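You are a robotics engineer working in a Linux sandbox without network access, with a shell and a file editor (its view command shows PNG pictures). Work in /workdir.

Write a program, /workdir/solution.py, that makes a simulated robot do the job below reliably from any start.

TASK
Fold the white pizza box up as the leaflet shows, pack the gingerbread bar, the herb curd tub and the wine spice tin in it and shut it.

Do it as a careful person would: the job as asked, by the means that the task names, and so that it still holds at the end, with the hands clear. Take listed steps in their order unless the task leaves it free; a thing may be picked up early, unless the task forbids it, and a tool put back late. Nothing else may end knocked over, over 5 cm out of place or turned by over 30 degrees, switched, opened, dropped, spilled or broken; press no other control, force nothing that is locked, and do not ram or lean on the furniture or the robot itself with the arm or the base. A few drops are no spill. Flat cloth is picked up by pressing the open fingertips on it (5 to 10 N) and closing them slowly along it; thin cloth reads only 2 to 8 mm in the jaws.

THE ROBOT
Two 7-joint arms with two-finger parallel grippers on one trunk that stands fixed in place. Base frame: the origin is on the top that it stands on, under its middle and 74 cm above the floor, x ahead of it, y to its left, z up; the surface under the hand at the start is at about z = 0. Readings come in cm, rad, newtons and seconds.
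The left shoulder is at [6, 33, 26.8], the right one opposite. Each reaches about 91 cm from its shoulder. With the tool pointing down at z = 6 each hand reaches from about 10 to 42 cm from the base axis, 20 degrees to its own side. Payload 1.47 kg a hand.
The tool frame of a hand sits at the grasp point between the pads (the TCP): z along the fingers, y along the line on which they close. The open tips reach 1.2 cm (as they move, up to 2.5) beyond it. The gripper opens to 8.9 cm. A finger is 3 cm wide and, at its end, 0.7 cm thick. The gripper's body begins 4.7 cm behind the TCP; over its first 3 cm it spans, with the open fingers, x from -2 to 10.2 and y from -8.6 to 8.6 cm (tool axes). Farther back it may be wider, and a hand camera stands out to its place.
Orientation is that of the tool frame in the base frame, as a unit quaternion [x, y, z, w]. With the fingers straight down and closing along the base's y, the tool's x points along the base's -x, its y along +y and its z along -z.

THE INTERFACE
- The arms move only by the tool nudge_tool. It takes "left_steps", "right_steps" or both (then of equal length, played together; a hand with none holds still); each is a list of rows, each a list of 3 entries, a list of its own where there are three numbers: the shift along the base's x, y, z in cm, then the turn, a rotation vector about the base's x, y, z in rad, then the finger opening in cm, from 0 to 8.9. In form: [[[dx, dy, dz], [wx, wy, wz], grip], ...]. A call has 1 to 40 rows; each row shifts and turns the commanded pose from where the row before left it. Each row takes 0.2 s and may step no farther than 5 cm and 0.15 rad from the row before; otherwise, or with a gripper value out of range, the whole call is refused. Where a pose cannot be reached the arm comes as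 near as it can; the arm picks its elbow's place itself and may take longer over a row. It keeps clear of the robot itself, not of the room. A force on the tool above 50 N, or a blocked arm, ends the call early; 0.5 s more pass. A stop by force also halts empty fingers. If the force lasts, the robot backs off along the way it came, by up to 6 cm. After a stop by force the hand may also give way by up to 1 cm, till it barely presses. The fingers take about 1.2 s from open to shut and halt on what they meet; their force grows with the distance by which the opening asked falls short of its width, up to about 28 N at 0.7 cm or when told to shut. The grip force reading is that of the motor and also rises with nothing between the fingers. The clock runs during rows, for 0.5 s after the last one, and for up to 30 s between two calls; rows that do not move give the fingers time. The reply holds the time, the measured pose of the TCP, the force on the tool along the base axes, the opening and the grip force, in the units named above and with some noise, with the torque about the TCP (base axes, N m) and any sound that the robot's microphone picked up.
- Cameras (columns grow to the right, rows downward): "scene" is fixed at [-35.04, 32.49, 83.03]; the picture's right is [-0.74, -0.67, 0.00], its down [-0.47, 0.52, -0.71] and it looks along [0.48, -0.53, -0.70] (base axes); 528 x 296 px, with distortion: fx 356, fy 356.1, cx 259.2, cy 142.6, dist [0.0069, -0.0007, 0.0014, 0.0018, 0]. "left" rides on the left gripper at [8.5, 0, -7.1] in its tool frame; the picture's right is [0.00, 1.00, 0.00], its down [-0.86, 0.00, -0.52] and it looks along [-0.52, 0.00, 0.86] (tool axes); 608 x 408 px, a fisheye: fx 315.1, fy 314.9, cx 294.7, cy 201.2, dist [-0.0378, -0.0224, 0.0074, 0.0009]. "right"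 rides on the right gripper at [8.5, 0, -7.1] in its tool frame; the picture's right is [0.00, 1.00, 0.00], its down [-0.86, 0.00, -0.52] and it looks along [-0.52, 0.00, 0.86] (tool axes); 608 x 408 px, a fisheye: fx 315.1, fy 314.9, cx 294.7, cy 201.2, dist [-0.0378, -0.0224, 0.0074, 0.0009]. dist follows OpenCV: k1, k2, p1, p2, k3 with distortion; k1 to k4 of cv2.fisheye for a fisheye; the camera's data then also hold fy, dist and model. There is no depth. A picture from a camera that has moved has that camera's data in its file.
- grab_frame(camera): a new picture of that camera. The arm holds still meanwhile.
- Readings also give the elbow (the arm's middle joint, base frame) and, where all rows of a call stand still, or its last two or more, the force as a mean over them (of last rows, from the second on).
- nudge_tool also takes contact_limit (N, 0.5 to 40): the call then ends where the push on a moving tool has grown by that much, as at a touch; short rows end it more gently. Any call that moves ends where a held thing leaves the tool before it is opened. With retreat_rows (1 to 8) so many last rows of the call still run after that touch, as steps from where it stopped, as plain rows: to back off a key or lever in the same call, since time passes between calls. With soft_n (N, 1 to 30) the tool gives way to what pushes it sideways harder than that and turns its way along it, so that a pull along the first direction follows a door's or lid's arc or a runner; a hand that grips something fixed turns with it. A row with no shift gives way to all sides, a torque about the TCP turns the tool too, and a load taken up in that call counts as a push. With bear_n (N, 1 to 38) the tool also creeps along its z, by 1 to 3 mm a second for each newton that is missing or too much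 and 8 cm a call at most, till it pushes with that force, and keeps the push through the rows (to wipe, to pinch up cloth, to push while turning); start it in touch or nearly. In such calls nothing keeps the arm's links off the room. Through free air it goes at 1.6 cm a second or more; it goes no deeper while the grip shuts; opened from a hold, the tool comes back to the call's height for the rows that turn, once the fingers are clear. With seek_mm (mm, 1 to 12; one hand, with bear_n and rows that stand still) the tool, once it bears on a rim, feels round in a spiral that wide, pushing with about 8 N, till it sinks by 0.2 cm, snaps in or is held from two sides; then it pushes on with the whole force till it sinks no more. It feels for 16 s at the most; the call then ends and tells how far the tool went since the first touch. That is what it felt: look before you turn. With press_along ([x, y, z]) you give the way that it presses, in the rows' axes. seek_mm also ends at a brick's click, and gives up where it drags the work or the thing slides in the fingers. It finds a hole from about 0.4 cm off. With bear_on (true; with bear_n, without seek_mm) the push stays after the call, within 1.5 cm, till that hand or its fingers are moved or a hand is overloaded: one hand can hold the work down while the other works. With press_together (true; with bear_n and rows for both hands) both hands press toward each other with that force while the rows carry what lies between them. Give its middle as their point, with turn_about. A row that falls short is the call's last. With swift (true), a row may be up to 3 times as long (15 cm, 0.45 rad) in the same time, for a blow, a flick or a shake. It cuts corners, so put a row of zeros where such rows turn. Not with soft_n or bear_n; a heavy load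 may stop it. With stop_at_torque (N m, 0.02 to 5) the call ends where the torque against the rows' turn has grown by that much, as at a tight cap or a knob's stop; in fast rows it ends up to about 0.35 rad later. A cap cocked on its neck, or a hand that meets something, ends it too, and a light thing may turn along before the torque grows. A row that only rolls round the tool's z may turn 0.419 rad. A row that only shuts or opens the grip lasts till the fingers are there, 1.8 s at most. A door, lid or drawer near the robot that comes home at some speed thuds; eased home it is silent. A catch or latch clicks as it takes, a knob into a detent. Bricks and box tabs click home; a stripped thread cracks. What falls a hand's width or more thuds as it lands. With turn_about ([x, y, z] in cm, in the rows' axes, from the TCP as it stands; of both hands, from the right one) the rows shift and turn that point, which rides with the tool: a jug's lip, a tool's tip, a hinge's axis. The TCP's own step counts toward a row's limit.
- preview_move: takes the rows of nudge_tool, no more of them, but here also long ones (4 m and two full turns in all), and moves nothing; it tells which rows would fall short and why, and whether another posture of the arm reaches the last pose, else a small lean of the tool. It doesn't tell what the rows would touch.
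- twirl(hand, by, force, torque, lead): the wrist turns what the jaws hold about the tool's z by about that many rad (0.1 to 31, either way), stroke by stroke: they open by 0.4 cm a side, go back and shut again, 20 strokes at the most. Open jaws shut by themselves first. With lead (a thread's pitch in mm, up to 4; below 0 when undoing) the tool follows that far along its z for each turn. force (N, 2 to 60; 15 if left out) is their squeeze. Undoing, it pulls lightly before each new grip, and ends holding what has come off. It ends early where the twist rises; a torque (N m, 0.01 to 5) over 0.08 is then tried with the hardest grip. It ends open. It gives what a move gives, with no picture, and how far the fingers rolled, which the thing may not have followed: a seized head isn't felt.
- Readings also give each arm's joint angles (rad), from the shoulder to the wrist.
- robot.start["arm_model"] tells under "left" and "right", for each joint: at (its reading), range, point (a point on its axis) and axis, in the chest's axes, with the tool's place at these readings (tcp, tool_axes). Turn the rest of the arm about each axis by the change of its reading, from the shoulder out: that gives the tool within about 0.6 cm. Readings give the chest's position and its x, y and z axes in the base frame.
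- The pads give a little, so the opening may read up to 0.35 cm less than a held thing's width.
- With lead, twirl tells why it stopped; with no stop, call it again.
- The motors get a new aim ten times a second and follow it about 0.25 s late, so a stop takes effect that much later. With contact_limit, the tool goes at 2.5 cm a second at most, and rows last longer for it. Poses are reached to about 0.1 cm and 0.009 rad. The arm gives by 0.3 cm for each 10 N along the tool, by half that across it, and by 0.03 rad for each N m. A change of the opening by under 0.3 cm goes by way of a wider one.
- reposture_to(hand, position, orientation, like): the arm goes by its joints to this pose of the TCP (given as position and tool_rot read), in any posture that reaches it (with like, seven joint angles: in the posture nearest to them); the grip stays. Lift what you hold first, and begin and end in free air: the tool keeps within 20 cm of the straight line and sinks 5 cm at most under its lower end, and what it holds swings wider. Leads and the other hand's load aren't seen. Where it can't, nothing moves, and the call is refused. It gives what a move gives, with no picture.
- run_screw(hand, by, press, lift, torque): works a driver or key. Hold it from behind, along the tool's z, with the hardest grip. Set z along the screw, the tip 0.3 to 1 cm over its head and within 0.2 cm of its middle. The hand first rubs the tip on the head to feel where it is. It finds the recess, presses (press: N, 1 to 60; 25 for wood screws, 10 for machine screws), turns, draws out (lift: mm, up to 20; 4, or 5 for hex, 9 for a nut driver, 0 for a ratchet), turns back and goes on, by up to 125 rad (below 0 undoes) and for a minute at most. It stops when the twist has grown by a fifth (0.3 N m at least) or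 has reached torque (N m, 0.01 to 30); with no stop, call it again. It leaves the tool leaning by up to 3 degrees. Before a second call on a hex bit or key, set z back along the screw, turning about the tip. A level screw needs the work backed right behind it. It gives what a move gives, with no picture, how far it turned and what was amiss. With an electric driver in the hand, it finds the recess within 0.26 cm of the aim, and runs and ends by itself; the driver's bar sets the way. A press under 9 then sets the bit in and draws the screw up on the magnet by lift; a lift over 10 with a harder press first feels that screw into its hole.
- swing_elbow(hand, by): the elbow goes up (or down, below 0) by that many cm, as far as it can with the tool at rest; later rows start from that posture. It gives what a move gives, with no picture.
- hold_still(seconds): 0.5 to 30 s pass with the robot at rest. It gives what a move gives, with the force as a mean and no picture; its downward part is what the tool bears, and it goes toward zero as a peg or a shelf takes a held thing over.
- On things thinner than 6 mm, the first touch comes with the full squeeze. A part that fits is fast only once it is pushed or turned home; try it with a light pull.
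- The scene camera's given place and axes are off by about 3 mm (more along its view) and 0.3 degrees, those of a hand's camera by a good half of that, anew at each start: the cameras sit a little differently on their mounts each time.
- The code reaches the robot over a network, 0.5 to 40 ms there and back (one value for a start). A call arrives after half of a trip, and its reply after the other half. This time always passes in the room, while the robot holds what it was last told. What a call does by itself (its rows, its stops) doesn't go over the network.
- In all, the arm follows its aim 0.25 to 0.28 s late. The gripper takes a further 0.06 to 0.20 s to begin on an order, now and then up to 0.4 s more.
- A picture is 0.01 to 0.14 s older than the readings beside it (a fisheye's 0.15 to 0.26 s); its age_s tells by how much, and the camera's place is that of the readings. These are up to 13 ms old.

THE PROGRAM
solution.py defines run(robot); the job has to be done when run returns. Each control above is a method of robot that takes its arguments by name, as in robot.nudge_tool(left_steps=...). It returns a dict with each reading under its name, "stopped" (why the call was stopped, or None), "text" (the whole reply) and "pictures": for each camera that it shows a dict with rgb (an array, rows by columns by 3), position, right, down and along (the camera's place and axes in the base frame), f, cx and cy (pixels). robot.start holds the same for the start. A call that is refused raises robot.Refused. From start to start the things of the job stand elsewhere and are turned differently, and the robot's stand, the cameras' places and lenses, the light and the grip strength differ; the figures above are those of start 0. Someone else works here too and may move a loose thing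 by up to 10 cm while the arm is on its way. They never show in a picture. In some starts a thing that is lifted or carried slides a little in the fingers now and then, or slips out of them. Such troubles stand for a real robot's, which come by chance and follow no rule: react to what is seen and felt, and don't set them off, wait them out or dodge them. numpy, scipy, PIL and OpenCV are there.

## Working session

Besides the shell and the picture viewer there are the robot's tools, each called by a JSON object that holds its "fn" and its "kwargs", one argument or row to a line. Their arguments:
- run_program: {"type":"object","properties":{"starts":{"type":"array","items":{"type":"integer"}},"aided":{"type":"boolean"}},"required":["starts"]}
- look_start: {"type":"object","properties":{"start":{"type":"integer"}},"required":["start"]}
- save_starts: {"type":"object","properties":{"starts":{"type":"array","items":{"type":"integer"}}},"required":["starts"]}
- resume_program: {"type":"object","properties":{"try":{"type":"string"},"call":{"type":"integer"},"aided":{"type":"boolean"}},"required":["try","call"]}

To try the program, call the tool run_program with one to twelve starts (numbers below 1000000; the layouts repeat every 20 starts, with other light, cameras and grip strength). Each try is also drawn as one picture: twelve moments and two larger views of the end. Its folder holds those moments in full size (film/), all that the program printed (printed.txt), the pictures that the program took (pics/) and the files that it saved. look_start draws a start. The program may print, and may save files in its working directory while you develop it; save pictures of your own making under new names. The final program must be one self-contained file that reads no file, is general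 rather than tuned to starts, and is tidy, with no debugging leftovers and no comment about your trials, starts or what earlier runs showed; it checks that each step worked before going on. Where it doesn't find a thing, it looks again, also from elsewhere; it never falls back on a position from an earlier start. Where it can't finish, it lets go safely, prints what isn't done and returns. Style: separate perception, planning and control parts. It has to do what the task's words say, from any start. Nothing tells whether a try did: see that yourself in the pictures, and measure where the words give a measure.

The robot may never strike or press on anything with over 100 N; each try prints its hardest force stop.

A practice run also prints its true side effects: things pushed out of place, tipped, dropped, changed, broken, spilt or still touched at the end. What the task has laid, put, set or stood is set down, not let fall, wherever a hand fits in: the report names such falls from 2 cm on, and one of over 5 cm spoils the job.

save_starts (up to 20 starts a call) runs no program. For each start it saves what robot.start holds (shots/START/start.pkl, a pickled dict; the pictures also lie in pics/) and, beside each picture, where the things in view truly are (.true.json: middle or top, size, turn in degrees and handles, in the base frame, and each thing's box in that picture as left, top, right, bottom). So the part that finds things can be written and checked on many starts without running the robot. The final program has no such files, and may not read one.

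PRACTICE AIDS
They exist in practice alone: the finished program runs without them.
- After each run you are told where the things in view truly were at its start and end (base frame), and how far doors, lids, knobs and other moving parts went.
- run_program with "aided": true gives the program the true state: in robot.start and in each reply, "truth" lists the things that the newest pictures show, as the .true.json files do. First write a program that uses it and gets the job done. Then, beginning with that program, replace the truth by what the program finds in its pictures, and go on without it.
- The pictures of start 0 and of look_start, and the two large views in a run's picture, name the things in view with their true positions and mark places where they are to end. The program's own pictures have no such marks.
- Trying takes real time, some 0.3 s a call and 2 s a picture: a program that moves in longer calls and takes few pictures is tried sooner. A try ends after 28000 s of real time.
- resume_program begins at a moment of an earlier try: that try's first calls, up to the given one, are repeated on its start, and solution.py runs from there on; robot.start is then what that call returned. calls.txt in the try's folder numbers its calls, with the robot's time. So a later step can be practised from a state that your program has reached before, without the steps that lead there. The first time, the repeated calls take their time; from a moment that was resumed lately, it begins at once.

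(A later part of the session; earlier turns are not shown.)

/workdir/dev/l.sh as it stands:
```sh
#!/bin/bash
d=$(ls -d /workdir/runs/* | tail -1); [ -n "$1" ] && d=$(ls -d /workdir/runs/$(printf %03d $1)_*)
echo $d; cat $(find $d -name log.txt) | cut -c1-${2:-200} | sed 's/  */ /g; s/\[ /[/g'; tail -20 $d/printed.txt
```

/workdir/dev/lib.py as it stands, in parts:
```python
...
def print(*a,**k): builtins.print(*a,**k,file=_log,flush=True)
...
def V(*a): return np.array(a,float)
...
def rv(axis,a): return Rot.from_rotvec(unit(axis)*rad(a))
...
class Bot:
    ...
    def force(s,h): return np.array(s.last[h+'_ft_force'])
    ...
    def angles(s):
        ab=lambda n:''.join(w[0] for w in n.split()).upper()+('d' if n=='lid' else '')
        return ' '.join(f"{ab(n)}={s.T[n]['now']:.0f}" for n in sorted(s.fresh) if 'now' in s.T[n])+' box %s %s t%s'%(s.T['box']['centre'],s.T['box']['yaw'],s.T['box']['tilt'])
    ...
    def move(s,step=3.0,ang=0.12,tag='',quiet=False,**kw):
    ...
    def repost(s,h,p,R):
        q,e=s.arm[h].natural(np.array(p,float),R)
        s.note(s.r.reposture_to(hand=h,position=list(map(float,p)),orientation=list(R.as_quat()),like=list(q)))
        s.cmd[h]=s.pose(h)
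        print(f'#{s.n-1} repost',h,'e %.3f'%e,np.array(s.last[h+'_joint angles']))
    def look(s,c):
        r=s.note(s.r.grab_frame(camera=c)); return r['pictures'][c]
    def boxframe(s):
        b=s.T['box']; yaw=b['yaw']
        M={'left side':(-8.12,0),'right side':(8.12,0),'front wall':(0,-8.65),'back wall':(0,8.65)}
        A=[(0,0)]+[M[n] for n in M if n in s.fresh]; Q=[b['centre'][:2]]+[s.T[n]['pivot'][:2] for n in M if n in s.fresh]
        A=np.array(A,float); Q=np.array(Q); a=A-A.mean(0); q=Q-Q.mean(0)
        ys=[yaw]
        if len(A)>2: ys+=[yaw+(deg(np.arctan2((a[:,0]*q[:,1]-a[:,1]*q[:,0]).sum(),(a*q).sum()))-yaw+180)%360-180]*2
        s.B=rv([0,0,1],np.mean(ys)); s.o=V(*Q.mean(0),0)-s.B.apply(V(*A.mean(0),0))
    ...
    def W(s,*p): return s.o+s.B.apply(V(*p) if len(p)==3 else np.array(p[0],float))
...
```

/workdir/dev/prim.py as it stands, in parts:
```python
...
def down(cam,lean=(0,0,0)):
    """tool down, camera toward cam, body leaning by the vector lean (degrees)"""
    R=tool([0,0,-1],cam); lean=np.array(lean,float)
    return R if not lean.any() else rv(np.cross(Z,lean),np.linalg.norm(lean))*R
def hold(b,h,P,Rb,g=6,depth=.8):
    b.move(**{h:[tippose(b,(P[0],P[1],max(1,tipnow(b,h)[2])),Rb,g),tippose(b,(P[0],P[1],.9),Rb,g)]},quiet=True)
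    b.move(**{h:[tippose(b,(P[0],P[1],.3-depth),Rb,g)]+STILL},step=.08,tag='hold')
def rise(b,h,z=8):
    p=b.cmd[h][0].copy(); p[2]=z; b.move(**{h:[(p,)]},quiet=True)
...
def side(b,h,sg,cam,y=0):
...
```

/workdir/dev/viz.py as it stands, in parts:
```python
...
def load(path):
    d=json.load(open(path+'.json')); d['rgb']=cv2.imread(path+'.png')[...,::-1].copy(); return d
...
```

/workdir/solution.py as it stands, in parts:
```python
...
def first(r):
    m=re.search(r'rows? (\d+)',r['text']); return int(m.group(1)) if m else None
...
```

View /workdir/runs/014_start6/film.png

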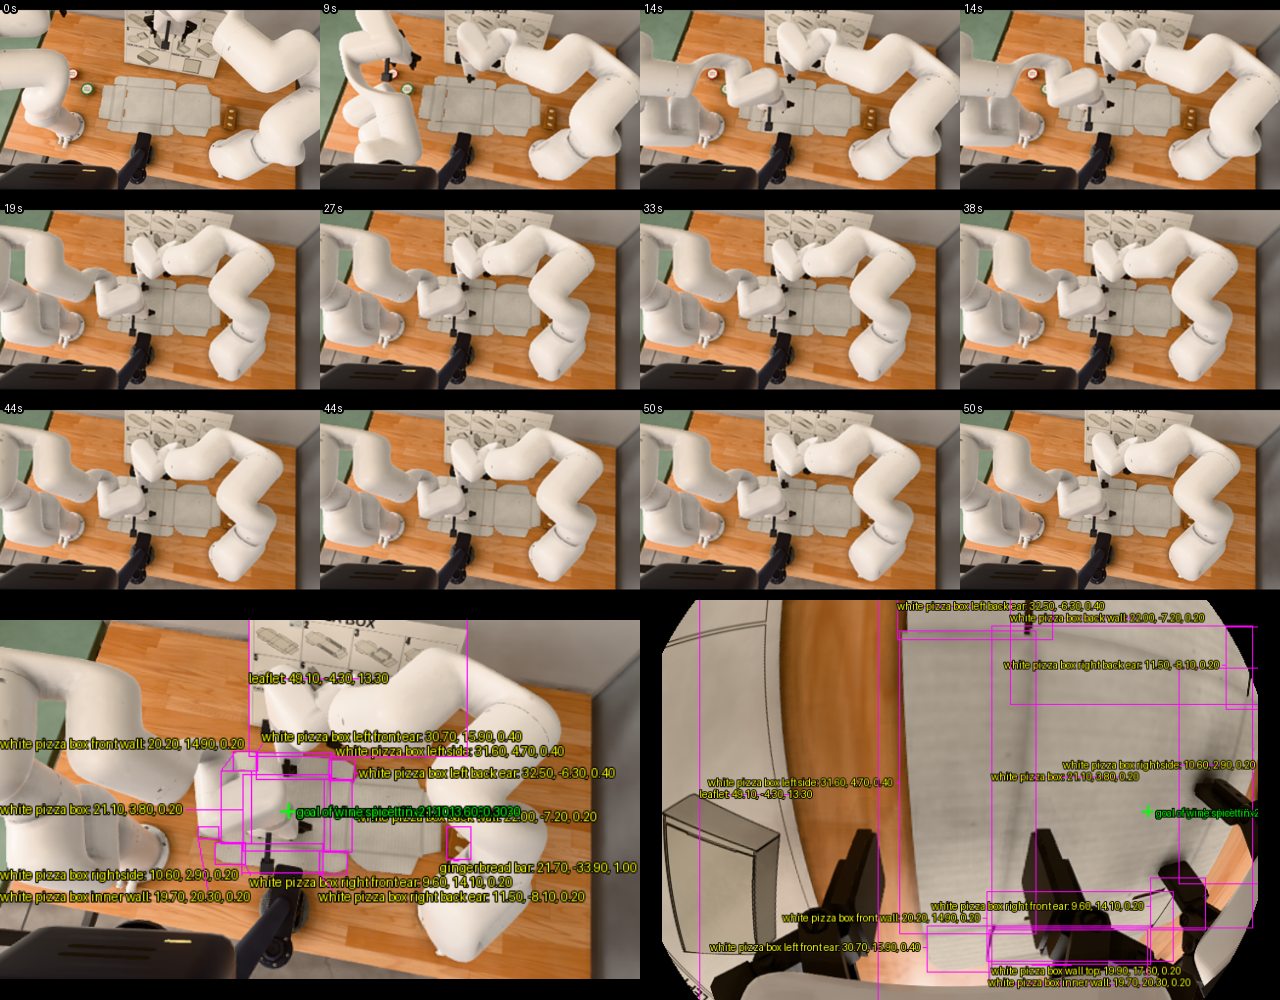

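```bash
cd /workdir; cat > dev/layouts.py <<'E'
import json,pickle,numpy as np,cv2
half=[(0,-18.7),(2.6,-18.7),(2.6,-19),(6.2,-19),(6.2,-18.7),(7.5,-18.7),(7.8,-14.2),(8.3,-13.5),(8.4,-14),(11.8,-14),(12.8,-12.2),(12.95,-8.35),(12.95,8.35),(12.8,12.2),(11.8,14),(8.4,14),(7.75,14.2),(8.95,15),(10.05,16),(10.85,17),(11.65,18.5),(11.65,27.7),(7.75,29.1),(7.15,29.75),(6,33.7),(0,33.7)]
out=np.array(half+[(-x,y) for x,y in half[::-1]])
def L(s):
    T={}
    for c in ('scene','left','right'):
        for t in json.load(open(f'shots/{s}/pics/000_{c}.true.json'))['things']: T[t['name']]=t
    return T,pickle.load(open(f'shots/{s}/start.pkl','rb'))
if __name__=='__main__':
  ims=[]
  for s in range(20):
    T,d=L(s); k=3.2
    im=np.full((230,400,3),255,np.uint8)
    px=lambda P:np.int32(np.c_[(55-np.atleast_2d(P)[:,1])*k,(60-np.atleast_2d(P)[:,0])*k])
    def put(P,t,col):
        a=np.radians(t['yaw']); R=np.array([[np.cos(a),-np.sin(a)],[np.sin(a),np.cos(a)]])
        cv2.polylines(im,[px(np.array(P)@R.T+t['centre'][:2])],True,col,1,cv2.LINE_AA)
    rc=lambda t:np.array([(1,1),(1,-1),(-1,-1),(-1,1)])*np.array(t['size'][:2])/2
    for n,t in T.items():
        if n=='white pizza box': put(out,t,(0,0,0)); put(rc(t),t,(128,128,128))
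        elif n in('leaflet','gingerbread bar'): put(rc(t),t,(200,0,0) if n=='leaflet' else (0,90,160))
        elif n in('herb curd tub','wine spice tin'): cv2.circle(im,tuple(map(int,px(t['centre'][:2])[0])),int(2.7*k),(0,160,0) if 'herb' in n else (0,0,200),-1)
        elif 'size' in t and 'inside' not in n: print(s,n,t)
    for c,r in (((0,0),5),((6,33),6.5),((6,-33),6.5)): cv2.circle(im,tuple(map(int,px(c)[0])),int(r*k),(90,90,90),-1)
    for h in('left','right'): cv2.drawMarker(im,tuple(map(int,px(d[h+'_position'][:2])[0])),(200,0,200),cv2.MARKER_CROSS,8)
    cv2.putText(im,str(s),(4,16),0,.6,(0,0,0),1); cv2.rectangle(im,(0,0),(399,229),(200,200,200)); ims.append(im)
    print(s,[ (n[:4],t['centre'][:2],t['yaw']) for n,t in T.items() if 'centre' in t and 'size' in t], d['pictures']['scene']['position'])
  cv2.imwrite('tmp/a.png',np.vstack([np.hstack(ims[i:i+4]) for i in range(0,20,4)]))
E
python3 dev/layouts.py | sed "s/[',]//g"
```

```text
0 [(whit [21.6 -17.9] -179.0) (ging [10.4 -58.5] 171.0) (herb [17.3 21.0] 82.0) (wine [40.4 10.4] -72.0) (leaf [48.0 -22.9] -86.0)] [-35.04  32.49  83.03]
1 [(whit [16.6 -8.4] -174.0) (ging [33.4 -47.8] 51.0) (herb [19.0 18.1] 158.0) (wine [33.4 19.9] -19.0) (leaf [49.8 -11.4] -93.0)] [ -6.69  -0.77 103.44]
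2 [(whit [17.8 -14.2] 142.0) (ging [11.6 -58.3] -127.0) (herb [2.7 11.5] 141.0) (wine [28.0 12.2] 5.0) (leaf [46.0 -11.0] -96.0)] [ -8.37   0.92 109.35]
3 [(whit [15.5 2.5] 175.0) (ging [37.1 -32.1] 88.0) (herb [19.5 32.9] 161.0) (wine [31.3 21.9] -53.0) (leaf [49.0 5.0] -87.0)] [ -7.3   20.04 103.26]
4 [(whit [13.2 -13.2] 178.0) (ging [29.8 -64.7] 64.0) (herb [1.7 12.2] -158.0) (wine [10.8 18.5] -90.0) (leaf [43.6 -30.7] -108.0)] [ -1.71  12.53 112.22]
5 [(whit [20.0 -6.4] 177.0) (ging [27.7 -54.2] -88.0) (herb [-0.4 14.7] 71.0) (wine [19.2 34.8] 53.0) (leaf [44.9 -22.3] -83.0)] [-13.65 -12.59 115.94]
6 [(whit [21.2 4.0] -175.0) (ging [21.7 -33.9] -2.0) (herb [23.3 29.7] 98.0) (wine [29.3 38.3] -86.0) (leaf [49.1 -4.3] -91.0)] [ -8.41  -7.94 104.87]
7 [(whit [16.3 -14.4] 170.0) (ging [29.8 -62.7] 36.0) (herb [34.8 9.8] -58.0) (wine [10.7 13.0] -13.0) (leaf [48.4 -19.9] -93.0)] [-19.56  11.82 137.62]
8 [(whit [10.6 -14.9] -175.0) (ging [16.3 -57.3] -49.0) (herb [24.3 17.0] -111.0) (wine [29.6 6.4] -75.0) (leaf [40.7 -24.7] -93.0)] [-13.35  39.43  78.27]
9 [(whit [15.9 -10.3] -173.0) (ging [3.0 -48.8] -140.0) (herb [0.4 10.0] 58.0) (wine [19.6 19.0] 92.0) (leaf [42.3 -13.8] -92.0)] [-30.36  30.46  85.61]
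10 [(whit [15.3 4.6] -177.0) (ging [8.5 -56.4] -122.0) (herb [21.8 33.5] 17.0) (wine [35.4 23.0] 66.0) (leaf [41.2 -22.7] -105.0)] [-25.01 -22.09 106.23]
11 [(whit [18.3 -12.9] 165.0) (ging [13.7 -58.9] 37.0) (herb [24.3 19.4] 50.0) (wine [7.1 9.4] 8.0) (leaf [45.9 -15.6] -98.0)] [-47.2   57.54  96.74]
12 [(whit [15.7 -13.1] -170.0) (ging [19.6 -63.2] 105.0) (herb [11.2 11.8] -131.0) (wine [39.7 9.8] 177.0) (leaf [48.0 -26.2] -90.0)] [ -6.68   2.65 104.76]
13 [(whit [19.1 12.8] -179.0) (ging [31.0 -40.8] -171.0) (herb [17.6 39.6] 80.0) (wine [44.2 27.9] -83.0) (leaf [46.5 -6.1] -85.0)] [-12.33   2.38 108.03]
14 [(whit [19.8 -13.2] 169.0) (ging [6.9 -63.0] 144.0) (herb [15.8 15.4] 174.0) (wine [33.8 22.9] -142.0) (leaf [46.7 -8.8] -80.0)] [-18.08   4.76 111.42]
15 [(whit [12.1 -15.9] -177.0) (ging [24.1 -55.1] 142.0) (herb [24.0 20.5] 103.0) (wine [23.3 12.0] -163.0) (leaf [42.8 -24.2] -85.0)] [-20.85  41.67  75.89]
16 [(whit [14.2 15.1] 163.0) (ging [16.2 -23.5] 6.0) (herb [38.8 29.8] -42.0) (wine [29.6 45.1] 87.0) (leaf [43.5 0.2] -103.0)] [ -9.09  -0.72 102.9 ]
17 [(whit [21.7 3.0] 161.0) (ging [20.9 -34.7] -160.0) (herb [20.2 30.1] -141.0) (wine [36.3 32.5] 21.0) (leaf [47.4 -6.3] -92.0)] [ -3.99  -2.08 101.3 ]
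18 [(whit [20.0 7.0] 174.0) (ging [37.8 -39.9] 103.0) (herb [28.0 43.2] 167.0) (wine [23.1 32.3] -30.0) (leaf [45.4 -3.9] -84.0)] [ -9.1  -9.  110.5]
19 [(whit [18.1 -10.5] -172.0) (ging [17.9 -55.7] -16.0) (herb [15.7 18.2] -135.0) (wine [38.1 0.9] 36.0) (leaf [44.3 -26.9] -97.0)] [-14.51  33.2   89.3 ]
```

View /workdir/tmp/a.png

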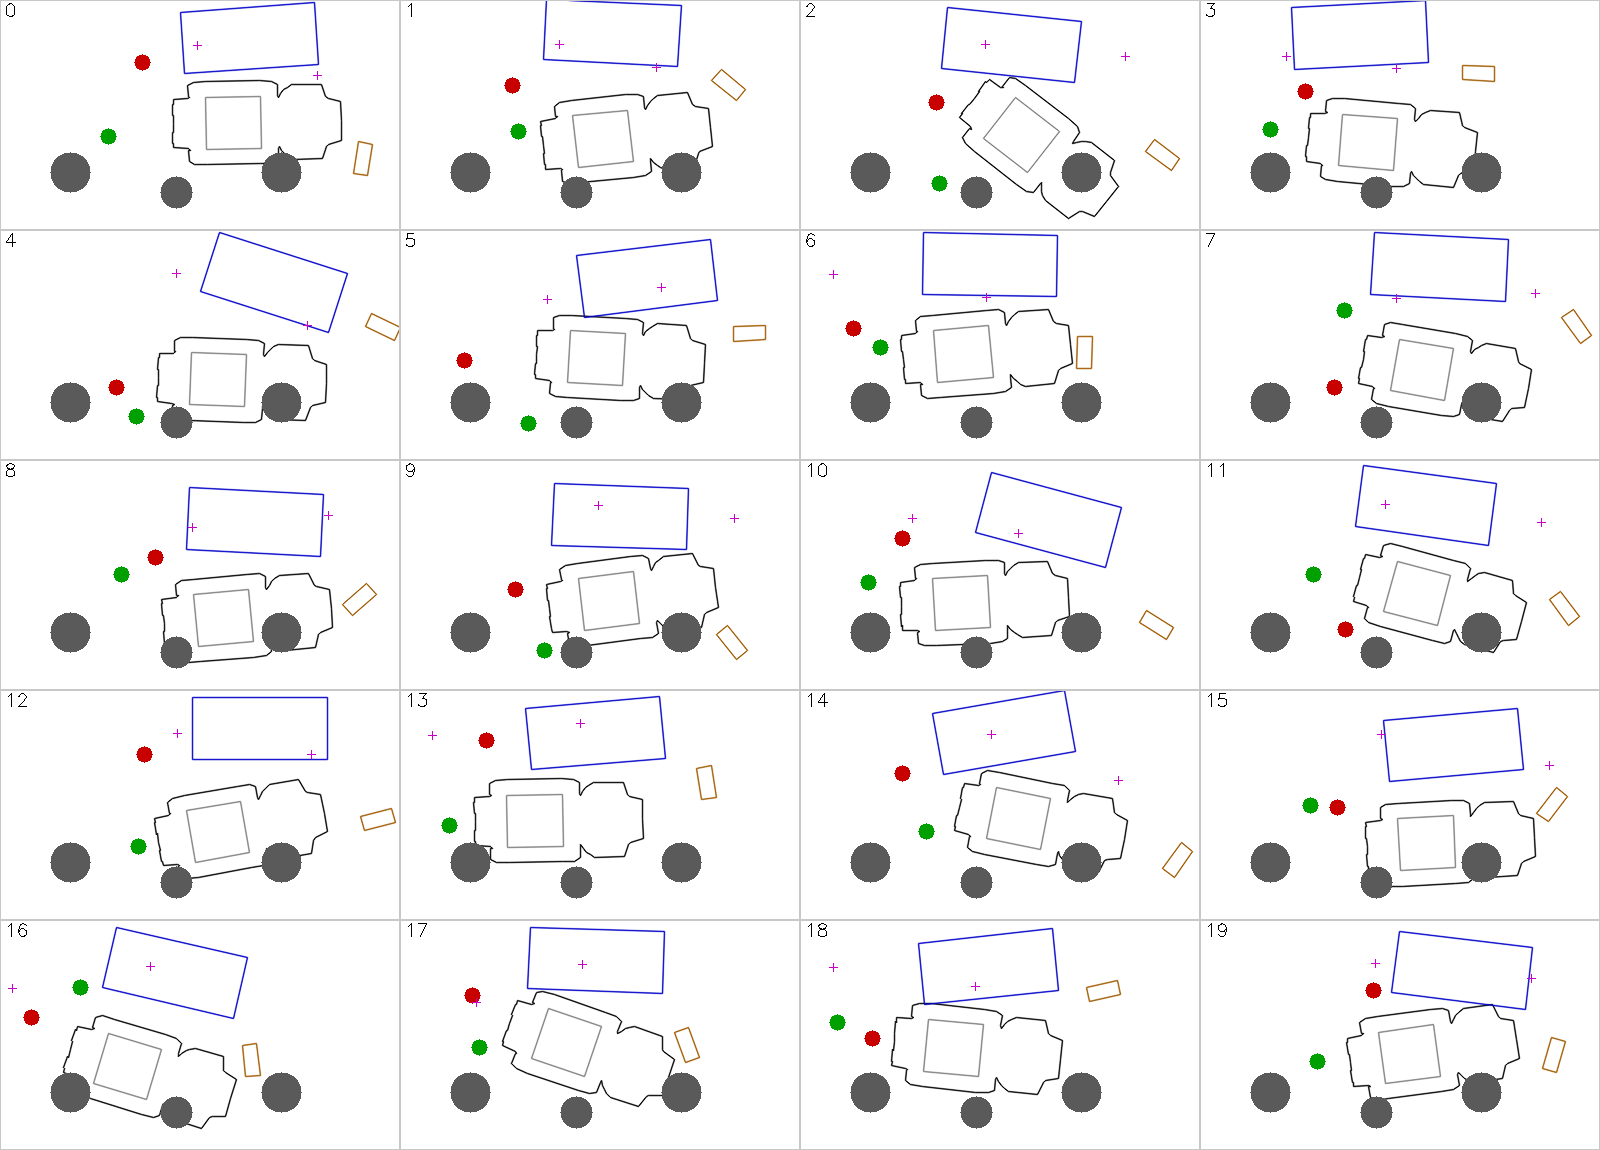

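```bash
cd /workdir; python3 - <<'E'
import cv2,numpy as np
ims=[]
for s in (2,4,8,12,15,16):
    im=cv2.imread(f'shots/{s}/pics/000_scene.png'); im=cv2.resize(im,None,fx=1.5,fy=1.5,interpolation=cv2.INTER_CUBIC); cv2.putText(im,str(s),(4,20),0,.8,(0,255,255),2); ims.append(im)
cv2.imwrite('tmp/a.png',np.vstack([np.hstack(ims[i:i+2]) for i in range(0,6,2)]))
import pickle
for s in range(20):
    d=pickle.load(open(f'shots/{s}/start.pkl','rb')); print(s,d['arm_model']['left']['point'][0],d['arm_model']['right']['point'][0],d['chest position'])
E
```

```text
0 [6.0, 33.0, 0.0] [6.0, -33.0, 0.0] [-0.01, -0.01, 26.78]
1 [6.0, 33.0, 0.0] [6.0, -33.0, 0.0] [-0.01, 0.0, 26.81]
2 [6.0, 33.0, 0.0] [6.0, -33.0, 0.0] [-0.01, -0.0, 26.8]
3 [6.0, 33.0, 0.0] [6.0, -33.0, 0.0] [0.01, 0.01, 26.8]
4 [6.0, 33.0, 0.0] [6.0, -33.0, 0.0] [0.01, 0.01, 26.79]
5 [6.0, 33.0, 0.0] [6.0, -33.0, 0.0] [0.0, -0.0, 26.81]
6 [6.0, 33.0, 0.0] [6.0, -33.0, 0.0] [-0.01, -0.01, 26.8]
7 [6.0, 33.0, 0.0] [6.0, -33.0, 0.0] [-0.01, 0.0, 26.8]
8 [6.0, 33.0, 0.0] [6.0, -33.0, 0.0] [-0.0, -0.01, 26.82]
9 [6.0, 33.0, 0.0] [6.0, -33.0, 0.0] [0.0, -0.01, 26.8]
10 [6.0, 33.0, 0.0] [6.0, -33.0, 0.0] [0.02, -0.0, 26.82]
11 [6.0, 33.0, 0.0] [6.0, -33.0, 0.0] [0.01, -0.0, 26.8]
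12 [6.0, 33.0, 0.0] [6.0, -33.0, 0.0] [0.01, -0.01, 26.81]
13 [6.0, 33.0, 0.0] [6.0, -33.0, 0.0] [0.01, 0.01, 26.8]
14 [6.0, 33.0, 0.0] [6.0, -33.0, 0.0] [0.01, 0.02, 26.81]
15 [6.0, 33.0, 0.0] [6.0, -33.0, 0.0] [-0.0, -0.01, 26.79]
16 [6.0, 33.0, 0.0] [6.0, -33.0, 0.0] [0.0, 0.01, 26.79]
17 [6.0, 33.0, 0.0] [6.0, -33.0, 0.0] [-0.01, 0.0, 26.8]
18 [6.0, 33.0, 0.0] [6.0, -33.0, 0.0] [-0.01, 0.02, 26.81]
19 [6.0, 33.0, 0.0] [6.0, -33.0, 0.0] [-0.02, 0.01, 26.81]
```

View /workdir/tmp/a.png

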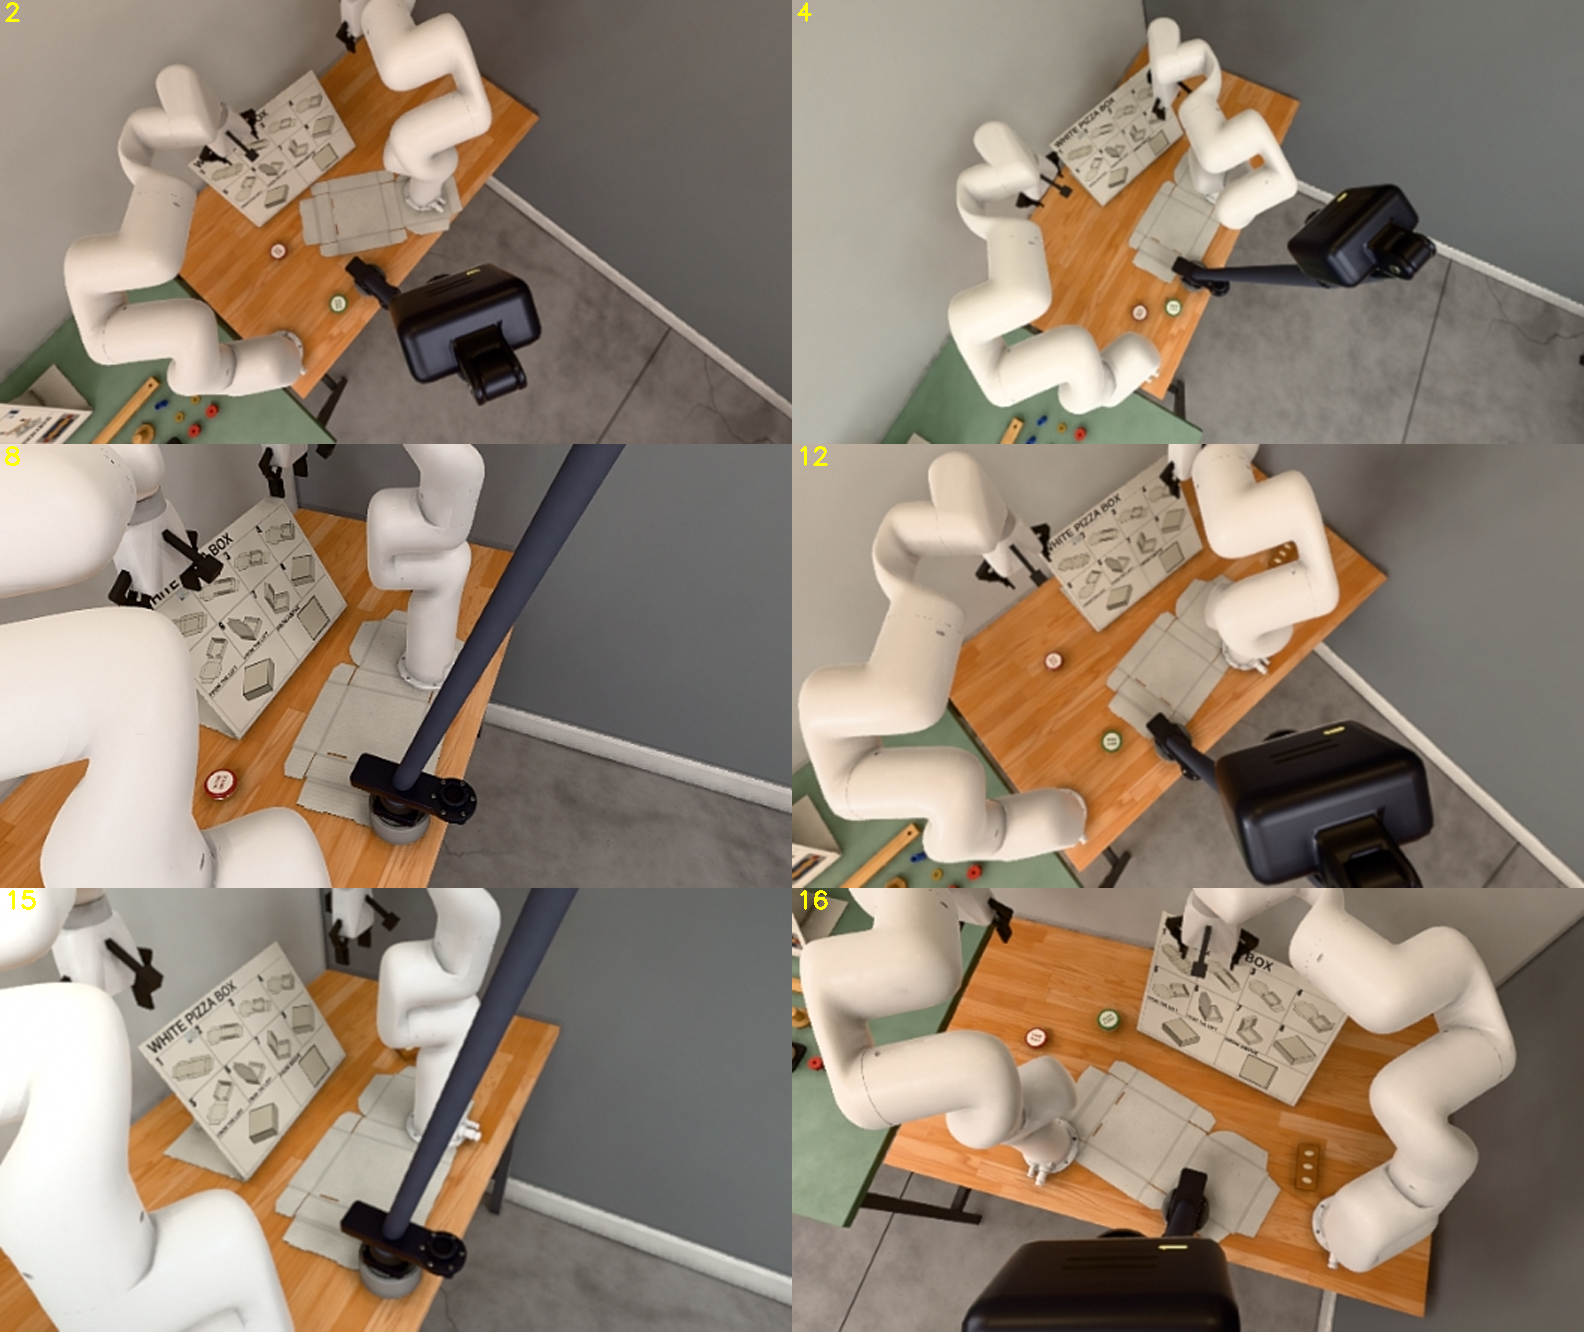

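```bash
cd /workdir
cat dev/lib.py dev/prim.py - > solution.py <<'E'
def run(robot):
    b=Bot(robot)
    b.move(right=[(b.cmd['right'][0]*V(1,1,0)+V(0,0,34),)],left=[(b.cmd['left'][0]*V(1,1,0)+V(0,0,34),)],quiet=True)
    b.move(right=[(V(28,-15,34),)],left=[(V(30,35,34),)],quiet=True)
    b.repost('right',V(22,-10,28),down([0,1,0]))
    b.look('right'); b.boxframe(); print(b.angles())
    Rb=down([0,-1,0]); g=8.9
    for depth,d,turn in ((.45,(3,0),0),(.45,(1,3),0),(.8,(0,0),10),(.45,(1,4),10),(.25,(0,-4),-10)):
        b.boxframe()
        hold(b,'right',(-3,0),Rb,g,depth)
        p,R=b.cmd['right']; o0=b.o.copy(); B0=b.B
        b.move(right=[(p+V(*d,0),rv(Z,turn)*R)],step=.4,ang=.02,tag='drag')
        print('   F',b.force('right'),b.last['right_torque'])
        rise(b,'right',5); b.look('right'); b.boxframe()
        print('asked',d,turn,'got',b.o-o0,'%.1f'%deg((b.B*B0.inv()).as_rotvec()[2]),b.angles())
    rise(b,'right',25); b.look('right')
E
```

```text
(no output)
```

{"fn": "run_program", "kwargs": {
  "starts": [8],
  "aided": true
}}

```text
start 8: the program ran to its end; ended at 55 s after 31 calls; force stops 0; side effects: none; picture: runs/017_start8/film.png
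truly, at the start (base frame, cm): white pizza box middle [10.6, -14.9, 0.2], turned -175.0 degrees; gingerbread bar middle [16.3, -57.3, 1.0], turned -49.0 degrees; white pizza box inside top [10.6, -15.1, 0.3], turned -175.0 degrees; herb curd tub middle [24.3, 17.0, 1.3], turned -111.0 degrees; wine spice tin middle [29.6, 6.4, 1.1], turned -75.0 degrees; leaflet middle [40.7, -24.7, 13.3], turned -93.0 degrees; white pizza box left front ear middle [20.2, -2.9, 0.2], turned to -0.0 degrees (shut 90.0, open 0.0); white pizza box left side middle [21.1, -14.1, 0.2], turned to 0.0 degrees (shut 90.0, open 0.0); white pizza box left lid wing middle [21.9, -36.0, 0.2], turned to 0.0 degrees (shut 90.0, open 0.0); white pizza box left back ear middle [22.0, -25.0, 0.2], turned to 0.0 degrees (shut 90.0, open 0.0); white pizza box lid flap middle [13.2, -46.5, 0.2], turned to 0.0 degrees (shut 90.0, open 0.0); white pizza box front wall middle [9.7, -3.9, 0.2], turned to -0.0 degrees (shut 90.0, open 0.0); white pizza box wall top middle [9.5, -1.2, 0.2], turned to -0.0 degrees (shut 90.0, open 0.0); white pizza box inner wall middle [9.2, 1.5, 0.2], turned to 0.0 degrees (shut 90.0, open 0.0); white pizza box lid middle [12.4, -36.5, 0.2], turned to 0.0 degrees (shut 90.0, open 0.0)
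truly, at the end (base frame, cm): white pizza box middle [13.8, -12.3, 0.2], turned -178.0 degrees; gingerbread bar middle [16.3, -57.3, 1.0], turned -49.0 degrees; white pizza box inside top [13.9, -12.4, 0.3], turned -178.0 degrees; herb curd tub middle [24.3, 17.0, 1.3], turned -111.0 degrees; wine spice tin middle [29.6, 6.4, 1.1], turned -75.0 degrees; white pizza box left side middle [24.4, -11.8, 0.2], turned to 0.2 degrees (shut 90.0, open 0.0); white pizza box back wall middle [14.3, -23.3, 0.2], turned to 0.0 degrees (shut 90.0, open 0.0); white pizza box left back ear middle [24.8, -22.8, 0.2], turned to 0.2 degrees (shut 90.0, open 0.0); white pizza box front wall middle [13.4, -1.2, 0.2], turned to 0.1 degrees (shut 90.0, open 0.0); white pizza box right side middle [3.3, -12.7, 0.2], turned to 0.1 degrees (shut 90.0, open 0.0); white pizza box left front ear middle [23.9, -0.6, 0.2], turned to 0.0 degrees (shut 90.0, open 0.0); white pizza box wall top middle [13.3, 1.5, 0.2], turned to 0.0 degrees (shut 90.0, open 0.0); white pizza box right back ear middle [3.8, -23.7, 0.2], turned to 0.2 degrees (shut 90.0, open 0.0); white pizza box inner wall middle [13.2, 4.2, 0.2], turned to -0.0 degrees (shut 90.0, open 0.0); leaflet middle [40.7, -24.7, 13.3], turned -93.0 degrees; white pizza box right front ear middle [2.8, -1.5, 0.2], turned to 0.0 degrees (shut 90.0, open 0.0)
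truly, parts that move: white pizza box left front ear turns from 90 (shut) to 0 (open) degrees: -0 at the start, -0 to -0 on the way, 0 at the end; white pizza box left side turns from 90 (shut) to 0 (open) degrees: 0 at the start, 0 to 0.2 on the way, 0.2 at the end; white pizza box left lid wing turns from 90 (shut) to 0 (open) degrees: 0 at the start, 0 to 0 on the way, 0 at the end; white pizza box left back ear turns from 90 (shut) to 0 (open) degrees: 0 at the start, 0 to 0.2 on the way, 0.2 at the end; white pizza box lid flap turns from 90 (shut) to 0 (open) degrees: 0 at the start, 0 to 0 on the way, 0 at the end; white pizza box front wall turns from 90 (shut) to 0 (open) degrees: -0 at the start, -0 to 0.2 on the way, 0.1 at the end; white pizza box wall top turns from 90 (shut) to 0 (open) degrees: -0 at the start, -0 to -0 on the way, 0 at the end; white pizza box inner wall turns from 90 (shut) to 0 (open) degrees: 0 at the start, 0 to 0 on the way, -0 at the end
```

```bash
cd /workdir; dev/l.sh
```

```text
/workdir/runs/017_start8
#3 repost right e 0.000 [0.94 -0.69 0.02 2.49 0.01 1.35 -0.62]
BW=-0 FW=-0 IW=0 LBE=0 LFE=-0 LLW=0 LS=0 RFE=-0 RS=0 WT=-0 box [10.6, -14.9, 0.2] -175.0 t0
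#6 hold r [-3.01 0.02 1.49] e0.41 F [-2.1 5.5 15.7] w 8.91 | o [0. 1. -1.] 
#7 drag r [-5.59 0.2 1.39] e0.51 F [5.7 1. 16.1] w 9.01 | o [-1. -0. 1.] 
 F [-5.6 -1.5 16.1] [-0.12, 0.52, 0.02]
#8 r [-5.95 0.33 2.48] e2.52 F [0.2 -0.3 0.6] w 8.88 | o [-1. 0. -0.] STOP ['stopped in row 2 (right hand): the held thing left the tool; the commanded pose is now the measured one']
asked (3, 0) 0 got [1.58 0.08 0. ] -0.8 BW=0 FW=0 IW=-0 LBE=0 LFE=0 LS=0 Ld=-0 RBE=0 RFE=0 RS=0 WT=0 box [12.2, -14.9, 0.2] -176.0 t0
#11 hold r [-2.97 -0.1 1.47] e0.40 F [1.4 7.7 19.8] w 8.91 | o [1. 0. -0.] 
#12 drag r [-4.21 -2.97 1.21] e0.14 F [0.5 2.9 7.4] w 9.12 | o [-0. -1. -0.] 
 F [-0.3 -2.9 7.4] [-0.05, 0.14, 0.05]
#13 r [-4.35 -2.99 2.51] e2.49 F [-1.1 -0.8 0.4] w 8.87 | o [-0. 1. -1.] STOP ['stopped in row 2 (right hand): the held thing left the tool; the commanded pose is now the measured one']
asked (1, 3) 0 got [0.76 2.4 0. ] -0.9 BW=0 FW=0 IW=-0 LBE=0 LFE=0 LS=0 Ld=-0 RBE=0 RFE=0 RS=0 WT=0 box [12.9, -12.5, 0.2] -177.0 t0
#16 hold r [-2.93 0.01 1.46] e0.73 F [2.1 10.4 30.6] w 8.92 | o [-0. -0. -0.] 
#17 drag r [-2.89 -0.19 1.22] e0.53 F [1.9 -1. 19.4] w 9.15 | o [0. -1. 0.] 
 F [-2. 0.9 19.4] [0.03, 0.01, -0.37]
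#18 r [-2.97 -0.02 2.69] e2.31 F [-0.2 0.1 1.6] w 8.88 | o [-1. 0. -0.] STOP ['stopped in row 2 (right hand): the held thing left the tool; the commanded pose is now the measured one']
asked (0, 0) 10 got [0.02 -0.04 0. ] 0.1 BW=0 FW=0 IW=-0 LBE=0 LFE=0 LS=0 Ld=-0 RBE=0 RFE=0 RS=0 WT=0 box [13.0, -12.5, 0.2] -177.0 t0
#21 hold r [-2.87 -0.01 1.5 ] e0.44 F [3.3 3.2 14.4] w 8.91 | o [-1. -0. -0.] 
#22 drag r [-4.12 -3.9 1.26] e0.21 F [0.4 2.4 6.2] w 9.02 | o [0. -0. -0.] 
 F [-0.3 -2.4 6.2] [-0.06, 0.09, 0.06]
asked (1, 4) 10 got [0.84 2.66 0. ] 2.0 BW=0 FW=0 IW=-0 LBE=0 LFE=0 LS=0 Ld=-0 RBE=0 RFE=0 RS=0 WT=0 box [13.8, -9.8, 0.2] -175.0 t0
#26 hold r [-2.9 0.02 1.5 ] e0.24 F [-0.1 4.3 11.8] w 8.92 | o [0. 1. -0.] 
#27 drag r [-2.67 3.81 1.45] e0.25 F [-0.5 -3. 6.4] w 8.96 | o [-0. 0. -0.] 
 F [0.2 3. 6.4] [-0.03, -0.01, 0.05]
asked (0, -4) -10 got [0.04 -2.42 0. ] -2.9 BW=0 FW=0 IW=-0 LBE=0 LFE=0 LS=0 Ld=-0 RBE=0 RFE=0 RS=0 WT=0 box [13.8, -12.3, 0.2] -178.0 t0
```

```bash
cd /workdir
cat dev/lib.py dev/prim.py - > solution.py <<'E'
def run(robot):
    b=Bot(robot); b.boxframe()
    b.move(right=[(b.W(-5,15,28),None,3.5)],left=[(b.W(-5,-20,28),None,6)],quiet=True)
    b.repost('left',b.W(0,-14,18),b.B*down([1,0,0]))
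    b.repost('right',b.W(-10,10,18),b.B*down([0,1,0]))
    b.look('right')
    b.move(left=[(b.W(3.5,-2,8),)],right=[(b.W(-11,1,12),)],quiet=True)
    hold(b,'left',(3.5,-2),down([1,0,0]))
    side(b,'right',-1,[0,1,0],1)
    print(b.last['left_joint angles'],b.last['right_joint angles'])
    b.move(left=[(b.cmd['left'][0]+V(0,0,10),None,7)],quiet=True); rise(b,'right',14)
    b.move(left=[(b.W(0,-14,18),)],right=[(b.W(-5,12,18),)],quiet=True)
    b.repost('right',b.W(-3.5,12,18),b.B*down([0,1,0]))
    b.repost('left',b.W(5,-12,18),b.B*down([0,-1,0]))
    b.look('left'); b.boxframe()
    b.move(left=[(b.W(11,-3,14),)],right=[(b.W(-2.5,4,10),)],quiet=True)
    hold(b,'right',(-2.5,4),down([0,1,0]),g=3)
    side(b,'left',1,[0,-1,0],-3)
    print(b.last['left_joint angles'],b.last['right_joint angles'])
    b.look('left'); print(b.angles())
E
```

```text
(no output)
```

{"fn": "run_program", "kwargs": {
  "starts": [6],
  "aided": true
}}

```text
start 6: the program ran to its end; ended at 104 s after 52 calls; force stops 0; side effects: pbox is still touched; picture: runs/018_start6/film.png
truly, at the start (base frame, cm): white pizza box middle [21.2, 4.0, 0.2], turned -175.0 degrees; gingerbread bar middle [21.7, -33.9, 1.0], turned -2.0 degrees; white pizza box inside top [21.2, 3.8, 0.3], turned -175.0 degrees; herb curd tub middle [23.3, 29.7, 1.3], turned 98.0 degrees; wine spice tin middle [29.3, 38.3, 1.1], turned -86.0 degrees; leaflet middle [49.1, -4.3, 13.3], turned -91.0 degrees; white pizza box left back ear middle [32.7, -6.0, 0.2], turned to 0.0 degrees (shut 90.0, open 0.0); white pizza box left side middle [31.7, 4.9, 0.2], turned to 0.0 degrees (shut 90.0, open 0.0); white pizza box left lid wing middle [32.7, -17.0, 0.2], turned to 0.0 degrees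 (shut 90.0, open 0.0); white pizza box back wall middle [22.2, -7.1, 0.2], turned to -0.0 degrees (shut 90.0, open 0.0); white pizza box left front ear middle [30.7, 16.1, 0.2], turned to -0.0 degrees (shut 90.0, open 0.0); white pizza box lid middle [23.2, -17.6, 0.2], turned to 0.0 degrees (shut 90.0, open 0.0); white pizza box front wall middle [20.2, 15.0, 0.2], turned to -0.0 degrees (shut 90.0, open 0.0); white pizza box right back ear middle [11.7, -8.0, 0.2], turned to 0.0 degrees (shut 90.0, open 0.0); white pizza box wall top middle [19.9, 17.7, 0.2], turned to -0.0 degrees (shut 90.0, open 0.0); white pizza box lid flap middle [24.1, -27.6, 0.2], turned to 0.0 degrees (shut 90.0, open 0.0)
truly, at the end (base frame, cm): white pizza box middle [21.9, 4.2, 0.2], turned -177.0 degrees; gingerbread bar middle [21.7, -33.9, 1.0], turned -2.0 degrees; white pizza box inside top [21.9, 4.0, 0.3], turned -177.0 degrees; herb curd tub middle [23.3, 29.7, 1.3], turned 98.0 degrees; wine spice tin middle [29.3, 38.3, 1.1], turned -86.0 degrees; white pizza box back wall middle [22.5, -6.9, 0.2], turned to 0.2 degrees (shut 90.0, open 0.0); white pizza box left side middle [31.5, 4.7, 2.1], turned to 55.0 degrees (shut 90.0, open 0.0); white pizza box right side middle [11.4, 3.7, 0.2], turned to 1.9 degrees (shut 90.0, open 0.0); white pizza box left back ear middle [32.0, -6.3, 2.1], turned to 0.0 degrees (shut 90.0, open 0.0); white pizza box right front ear middle [10.8, 14.9, 0.2], turned to 0.0 degrees (shut 90.0, open 0.0); white pizza box right back ear middle [11.9, -7.3, 0.2], turned to 0.1 degrees (shut 90.0, open 0.0); white pizza box front wall middle [21.4, 15.3, 0.2], turned to 0.1 degrees (shut 90.0, open 0.0); white pizza box left front ear middle [30.9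, 15.9, 2.1], turned to -0.0 degrees (shut 90.0, open 0.0); white pizza box wall top middle [21.3, 18.0, 0.2], turned to 0.0 degrees (shut 90.0, open 0.0); white pizza box lid middle [23.0, -17.4, 0.2], turned to -0.2 degrees (shut 90.0, open 0.0); white pizza box inner wall middle [21.1, 20.7, 0.2], turned to 0.0 degrees (shut 90.0, open 0.0)
truly, parts that move: white pizza box left back ear turns from 90 (shut) to 0 (open) degrees: 0 at the start, 0 to 0 on the way, 0 at the end; white pizza box left side turns from 90 (shut) to 0 (open) degrees: 0 at the start, 0 to 102.2 on the way, 55 at the end; white pizza box left lid wing turns from 90 (shut) to 0 (open) degrees: 0 at the start, 0 to 0 on the way, 0 at the end; white pizza box back wall turns from 90 (shut) to 0 (open) degrees: -0 at the start, -0 to 0.2 on the way, 0.2 at the end; white pizza box left front ear turns from 90 (shut) to 0 (open) degrees: -0 at the start, -0 to -0 on the way, -0 at the end; white pizza box lid turns from 90 (shut) to 0 (open) degrees: 0 at the start, -0.2 to 0 on the way, -0.2 at the end; white pizza box front wall turns from 90 (shut) to 0 (open) degrees: -0 at the start, -0 to 0.1 on the way, 0.1 at the end; white pizza box right back ear turns from 90 (shut) to 0 (open) degrees: 0 at the start, 0 to 0.1 on the way, 0.1 at the end
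```

```bash
cd /workdir; dev/l.sh "" 260
```

```text
/workdir/runs/018_start6
#2 repost left e 0.000 [0.85 -1.01 -0.03 2.92 -0.02 1.23 -2.2 ]
#3 repost right e 0.000 [0.78 -0.24 0.04 2.43 0.01 0.94 2.29]
#7 hold l [3.51 -1.83 2.31] e0.73 F [2.3 -3.8 18.6] w 6.18 | o [-0. -1. -1.] 
peel left side ['r3.79 N10.6', '6:r3.72 N11.8 6', '12:r3.71 N11.7 10', '18:r3.70 N11.6 15', '24:r3.68 N10.2 20', '30:r3.59 N12.7 24', '36:r3.62 N11.7 29']
left side=9.5 box [21.0, 3.8, 0.2] -176.0 t0
 felt 88.1 [-4.14 -0.23 0.5 ] left side=85.6 box [21.0, 3.8, 0.2] -176.0 t0
 felt 103.4 [-7.11 -0.86 -1.5 ] left side=100.0 box [21.0, 3.8, 0.2] -176.0 t0
 felt 104.8 [-9.49 -0.55 0. ] left side=101.5 box [21.0, 3.8, 0.2] -176.0 t0
 felt 105.5 [-10.15 -1.19 0.5 ] left side=102.2 box [21.0, 3.8, 0.2] -176.0 t0
left side=55.2 box [21.0, 3.8, 0.2] -176.0 t0
[0.972, -0.072, 0.218, 2.854, 0.038, 0.365, -1.908] [0.824, 0.134, 0.147, 2.278, 0.11, 0.81, 2.374]
#30 repost right e 0.000 [0.86 -0.46 0.05 2.62 0.03 0.97 2.37]
#31 repost left e 0.000 [1.02 -1.05 0.07 2.94 0.06 1.26 2.69]
#35 hold r [-2.59 3.94 2.71] e0.74 F [1.5 7.9 21.1] w 3.1 | o [0. -0. 0.] 
peel right side ['r4.00 N10.9', '6:r3.95 N7.8 3', '12:r3.74 N9.6 7', '18:r3.62 N9.7 10', '24:r3.51 N9.2 14', '30:r3.37 N7.9 16', '36:r3.17 N0.4 2']
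right side=1.8 box [22.0, 4.2, 0.2] -177.0 t0
 felt 92.2 [-0.14 -0.49 -0.3 ] right side=1.9 box [22.0, 4.2, 0.2] -177.0 t0
 felt 106.9 [0.41 -1.23 -0.8 ] right side=1.9 box [21.9, 4.2, 0.2] -177.0 t0
right side=1.9 box [21.9, 4.2, 0.2] -177.0 t0
[0.602, -0.675, 0.909, 2.878, 0.574, 0.789, 2.615] [0.894, 0.126, 0.169, 2.588, -0.073, 0.417, 2.627]
BW=0 FW=0 IW=0 LBE=0 LFE=-0 LS=55 Ld=-0 RBE=0 RFE=0 RS=2 WT=0 box [21.9, 4.2, 0.2] -177.0 t0
```

```bash
cd /workdir; cat > dev/rd.py <<'E'
import sys,glob,re
d=glob.glob('/workdir/runs/%03d_*'%int(sys.argv[1]))[0]
for blk in open(d+'/all.txt').read().split('#')[1:]:
    n=int(blk.split('\n')[0])
    if int(sys.argv[2])<=n<=int(sys.argv[3]):
        print(n,' '.join(l.replace('left_','l').replace('right_','r').replace('ft_force','F').replace('position','p').replace('torque','M').replace('width','w').replace('grasp_force','g').replace(': ','=').replace(', ',',') for l in blk.split('\n') if re.match(r'time|(left|right)_(ft_force|position|torque|width|grasp_f)',l)))
E
python3 dev/rd.py 18 12 26; python3 dev/mont.py 18 1 2
```

```text
12 time_s=31.4 lp=[17.49,5.43,2.31] lF=[-4.0,2.3,19.1] lM=[0.22,0.11,-0.14] lw=6.18 lg=6.4 rp=[32.5,3.86,2.83] rF=[9.6,-1.1,0.9] rM=[-0.02,-0.26,0.07] rw=3.66 rg=4.9
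13 time_s=32.7 lp=[17.49,5.42,2.3] lF=[-3.9,2.1,19.5] lM=[0.22,0.1,-0.11] lw=6.18 lg=6.7 rp=[32.47,3.83,2.82] rF=[10.1,0.7,0.3] rM=[0.0,-0.27,0.01] rw=3.66 rg=5.2
14 time_s=33.8 lp=[17.48,5.42,2.3] lF=[-4.9,2.5,18.5] lM=[0.21,0.12,-0.16] lw=6.18 lg=6.6 rp=[32.46,3.82,2.81] rF=[10.7,-0.1,1.1] rM=[0.03,-0.25,0.04] rw=3.66 rg=5.5
15 time_s=35.1 lp=[17.45,5.41,2.3] lF=[-5.1,2.2,20.5] lM=[0.24,0.12,-0.12] lw=6.17 lg=6.6 rp=[32.39,3.77,3.19] rF=[12.0,-0.8,0.1] rM=[-0.03,-0.3,0.02] rw=3.66 rg=6.3
16 time_s=36.4 lp=[17.44,5.4,2.3] lF=[-5.7,1.4,19.5] lM=[0.22,0.12,-0.17] lw=6.17 lg=6.8 rp=[32.29,3.73,3.56] rF=[12.3,0.2,-1.5] rM=[0.0,-0.24,0.04] rw=3.66 rg=6.1
17 time_s=37.7 lp=[17.4,5.4,2.31] lF=[-6.7,1.6,20.4] lM=[0.23,0.13,-0.18] lw=6.17 lg=6.7 rp=[32.19,3.7,3.91] rF=[12.4,0.1,-0.5] rM=[-0.09,-0.26,0.0] rw=3.66 rg=6.4
18 time_s=39.0 lp=[17.4,5.4,2.31] lF=[-6.4,1.2,19.1] lM=[0.24,0.14,-0.15] lw=6.17 lg=5.7 rp=[32.03,3.68,4.31] rF=[12.1,-1.1,-1.7] rM=[-0.09,-0.31,-0.05] rw=3.71 rg=6.4
19 time_s=40.4 lp=[17.39,5.4,2.31] lF=[-7.3,1.1,19.3] lM=[0.25,0.19,-0.11] lw=6.17 lg=6.4 rp=[31.88,3.68,4.66] rF=[14.1,-1.2,1.3] rM=[-0.08,-0.35,-0.01] rw=3.71 rg=7.0
20 time_s=41.7 lp=[17.39,5.4,2.31] lF=[-7.2,1.2,20.3] lM=[0.25,0.18,-0.1] lw=6.17 lg=6.3 rp=[31.67,3.65,5.02] rF=[13.3,-2.5,2.0] rM=[-0.04,-0.37,0.01] rw=3.71 rg=6.8
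21 time_s=43.8 lp=[17.4,5.4,2.31] lF=[-6.0,1.4,18.3] lM=[0.22,0.13,-0.12] lw=6.17 lg=6.1 rp=[33.61,4.01,5.52] rF=[0.9,0.3,0.3] rM=[0.01,0.0,-0.03] rw=3.47 rg=0.1
22 time_s=49.1 lp=[17.41,5.4,2.31] lF=[-6.0,1.1,18.3] lM=[0.17,0.19,-0.04] lw=6.17 lg=6.5 rp=[28.16,3.57,6.48] rF=[4.1,0.6,0.5] rM=[0.04,-0.08,0.0] rw=3.57 rg=2.1
23 time_s=51.2 lp=[17.4,5.4,2.31] lF=[-7.9,0.4,18.4] lM=[0.28,-0.08,-0.04] lw=6.17 lg=5.9 rp=[27.18,3.51,6.49] rF=[7.0,1.5,-1.5] rM=[-0.02,0.12,-0.06] rw=3.57 rg=1.6
24 time_s=52.3 lp=[17.39,5.4,2.31] lF=[-8.9,1.1,18.2] lM=[0.22,-0.23,-0.07] lw=6.17 lg=6.6 rp=[27.09,3.5,6.51] rF=[9.4,1.4,0.0] rM=[-0.01,0.33,-0.08] rw=3.57 rg=1.7
25 time_s=53.4 lp=[17.38,5.39,2.31] lF=[-8.8,0.5,17.5] lM=[0.27,-0.29,-0.02] lw=6.17 lg=6.6 rp=[27.05,3.48,6.52] rF=[10.0,2.1,0.5] rM=[-0.03,0.36,-0.06] rw=3.57 rg=1.6
26 time_s=55.7 lp=[17.42,5.39,2.31] lF=[-6.7,1.7,19.1] lM=[0.17,0.16,-0.05] lw=6.17 lg=6.3 rp=[29.2,3.77,9.73] rF=[-0.7,0.2,-0.1] rM=[0.01,0.02,0.02] rw=3.48 rg=0.0
3 pictures
```

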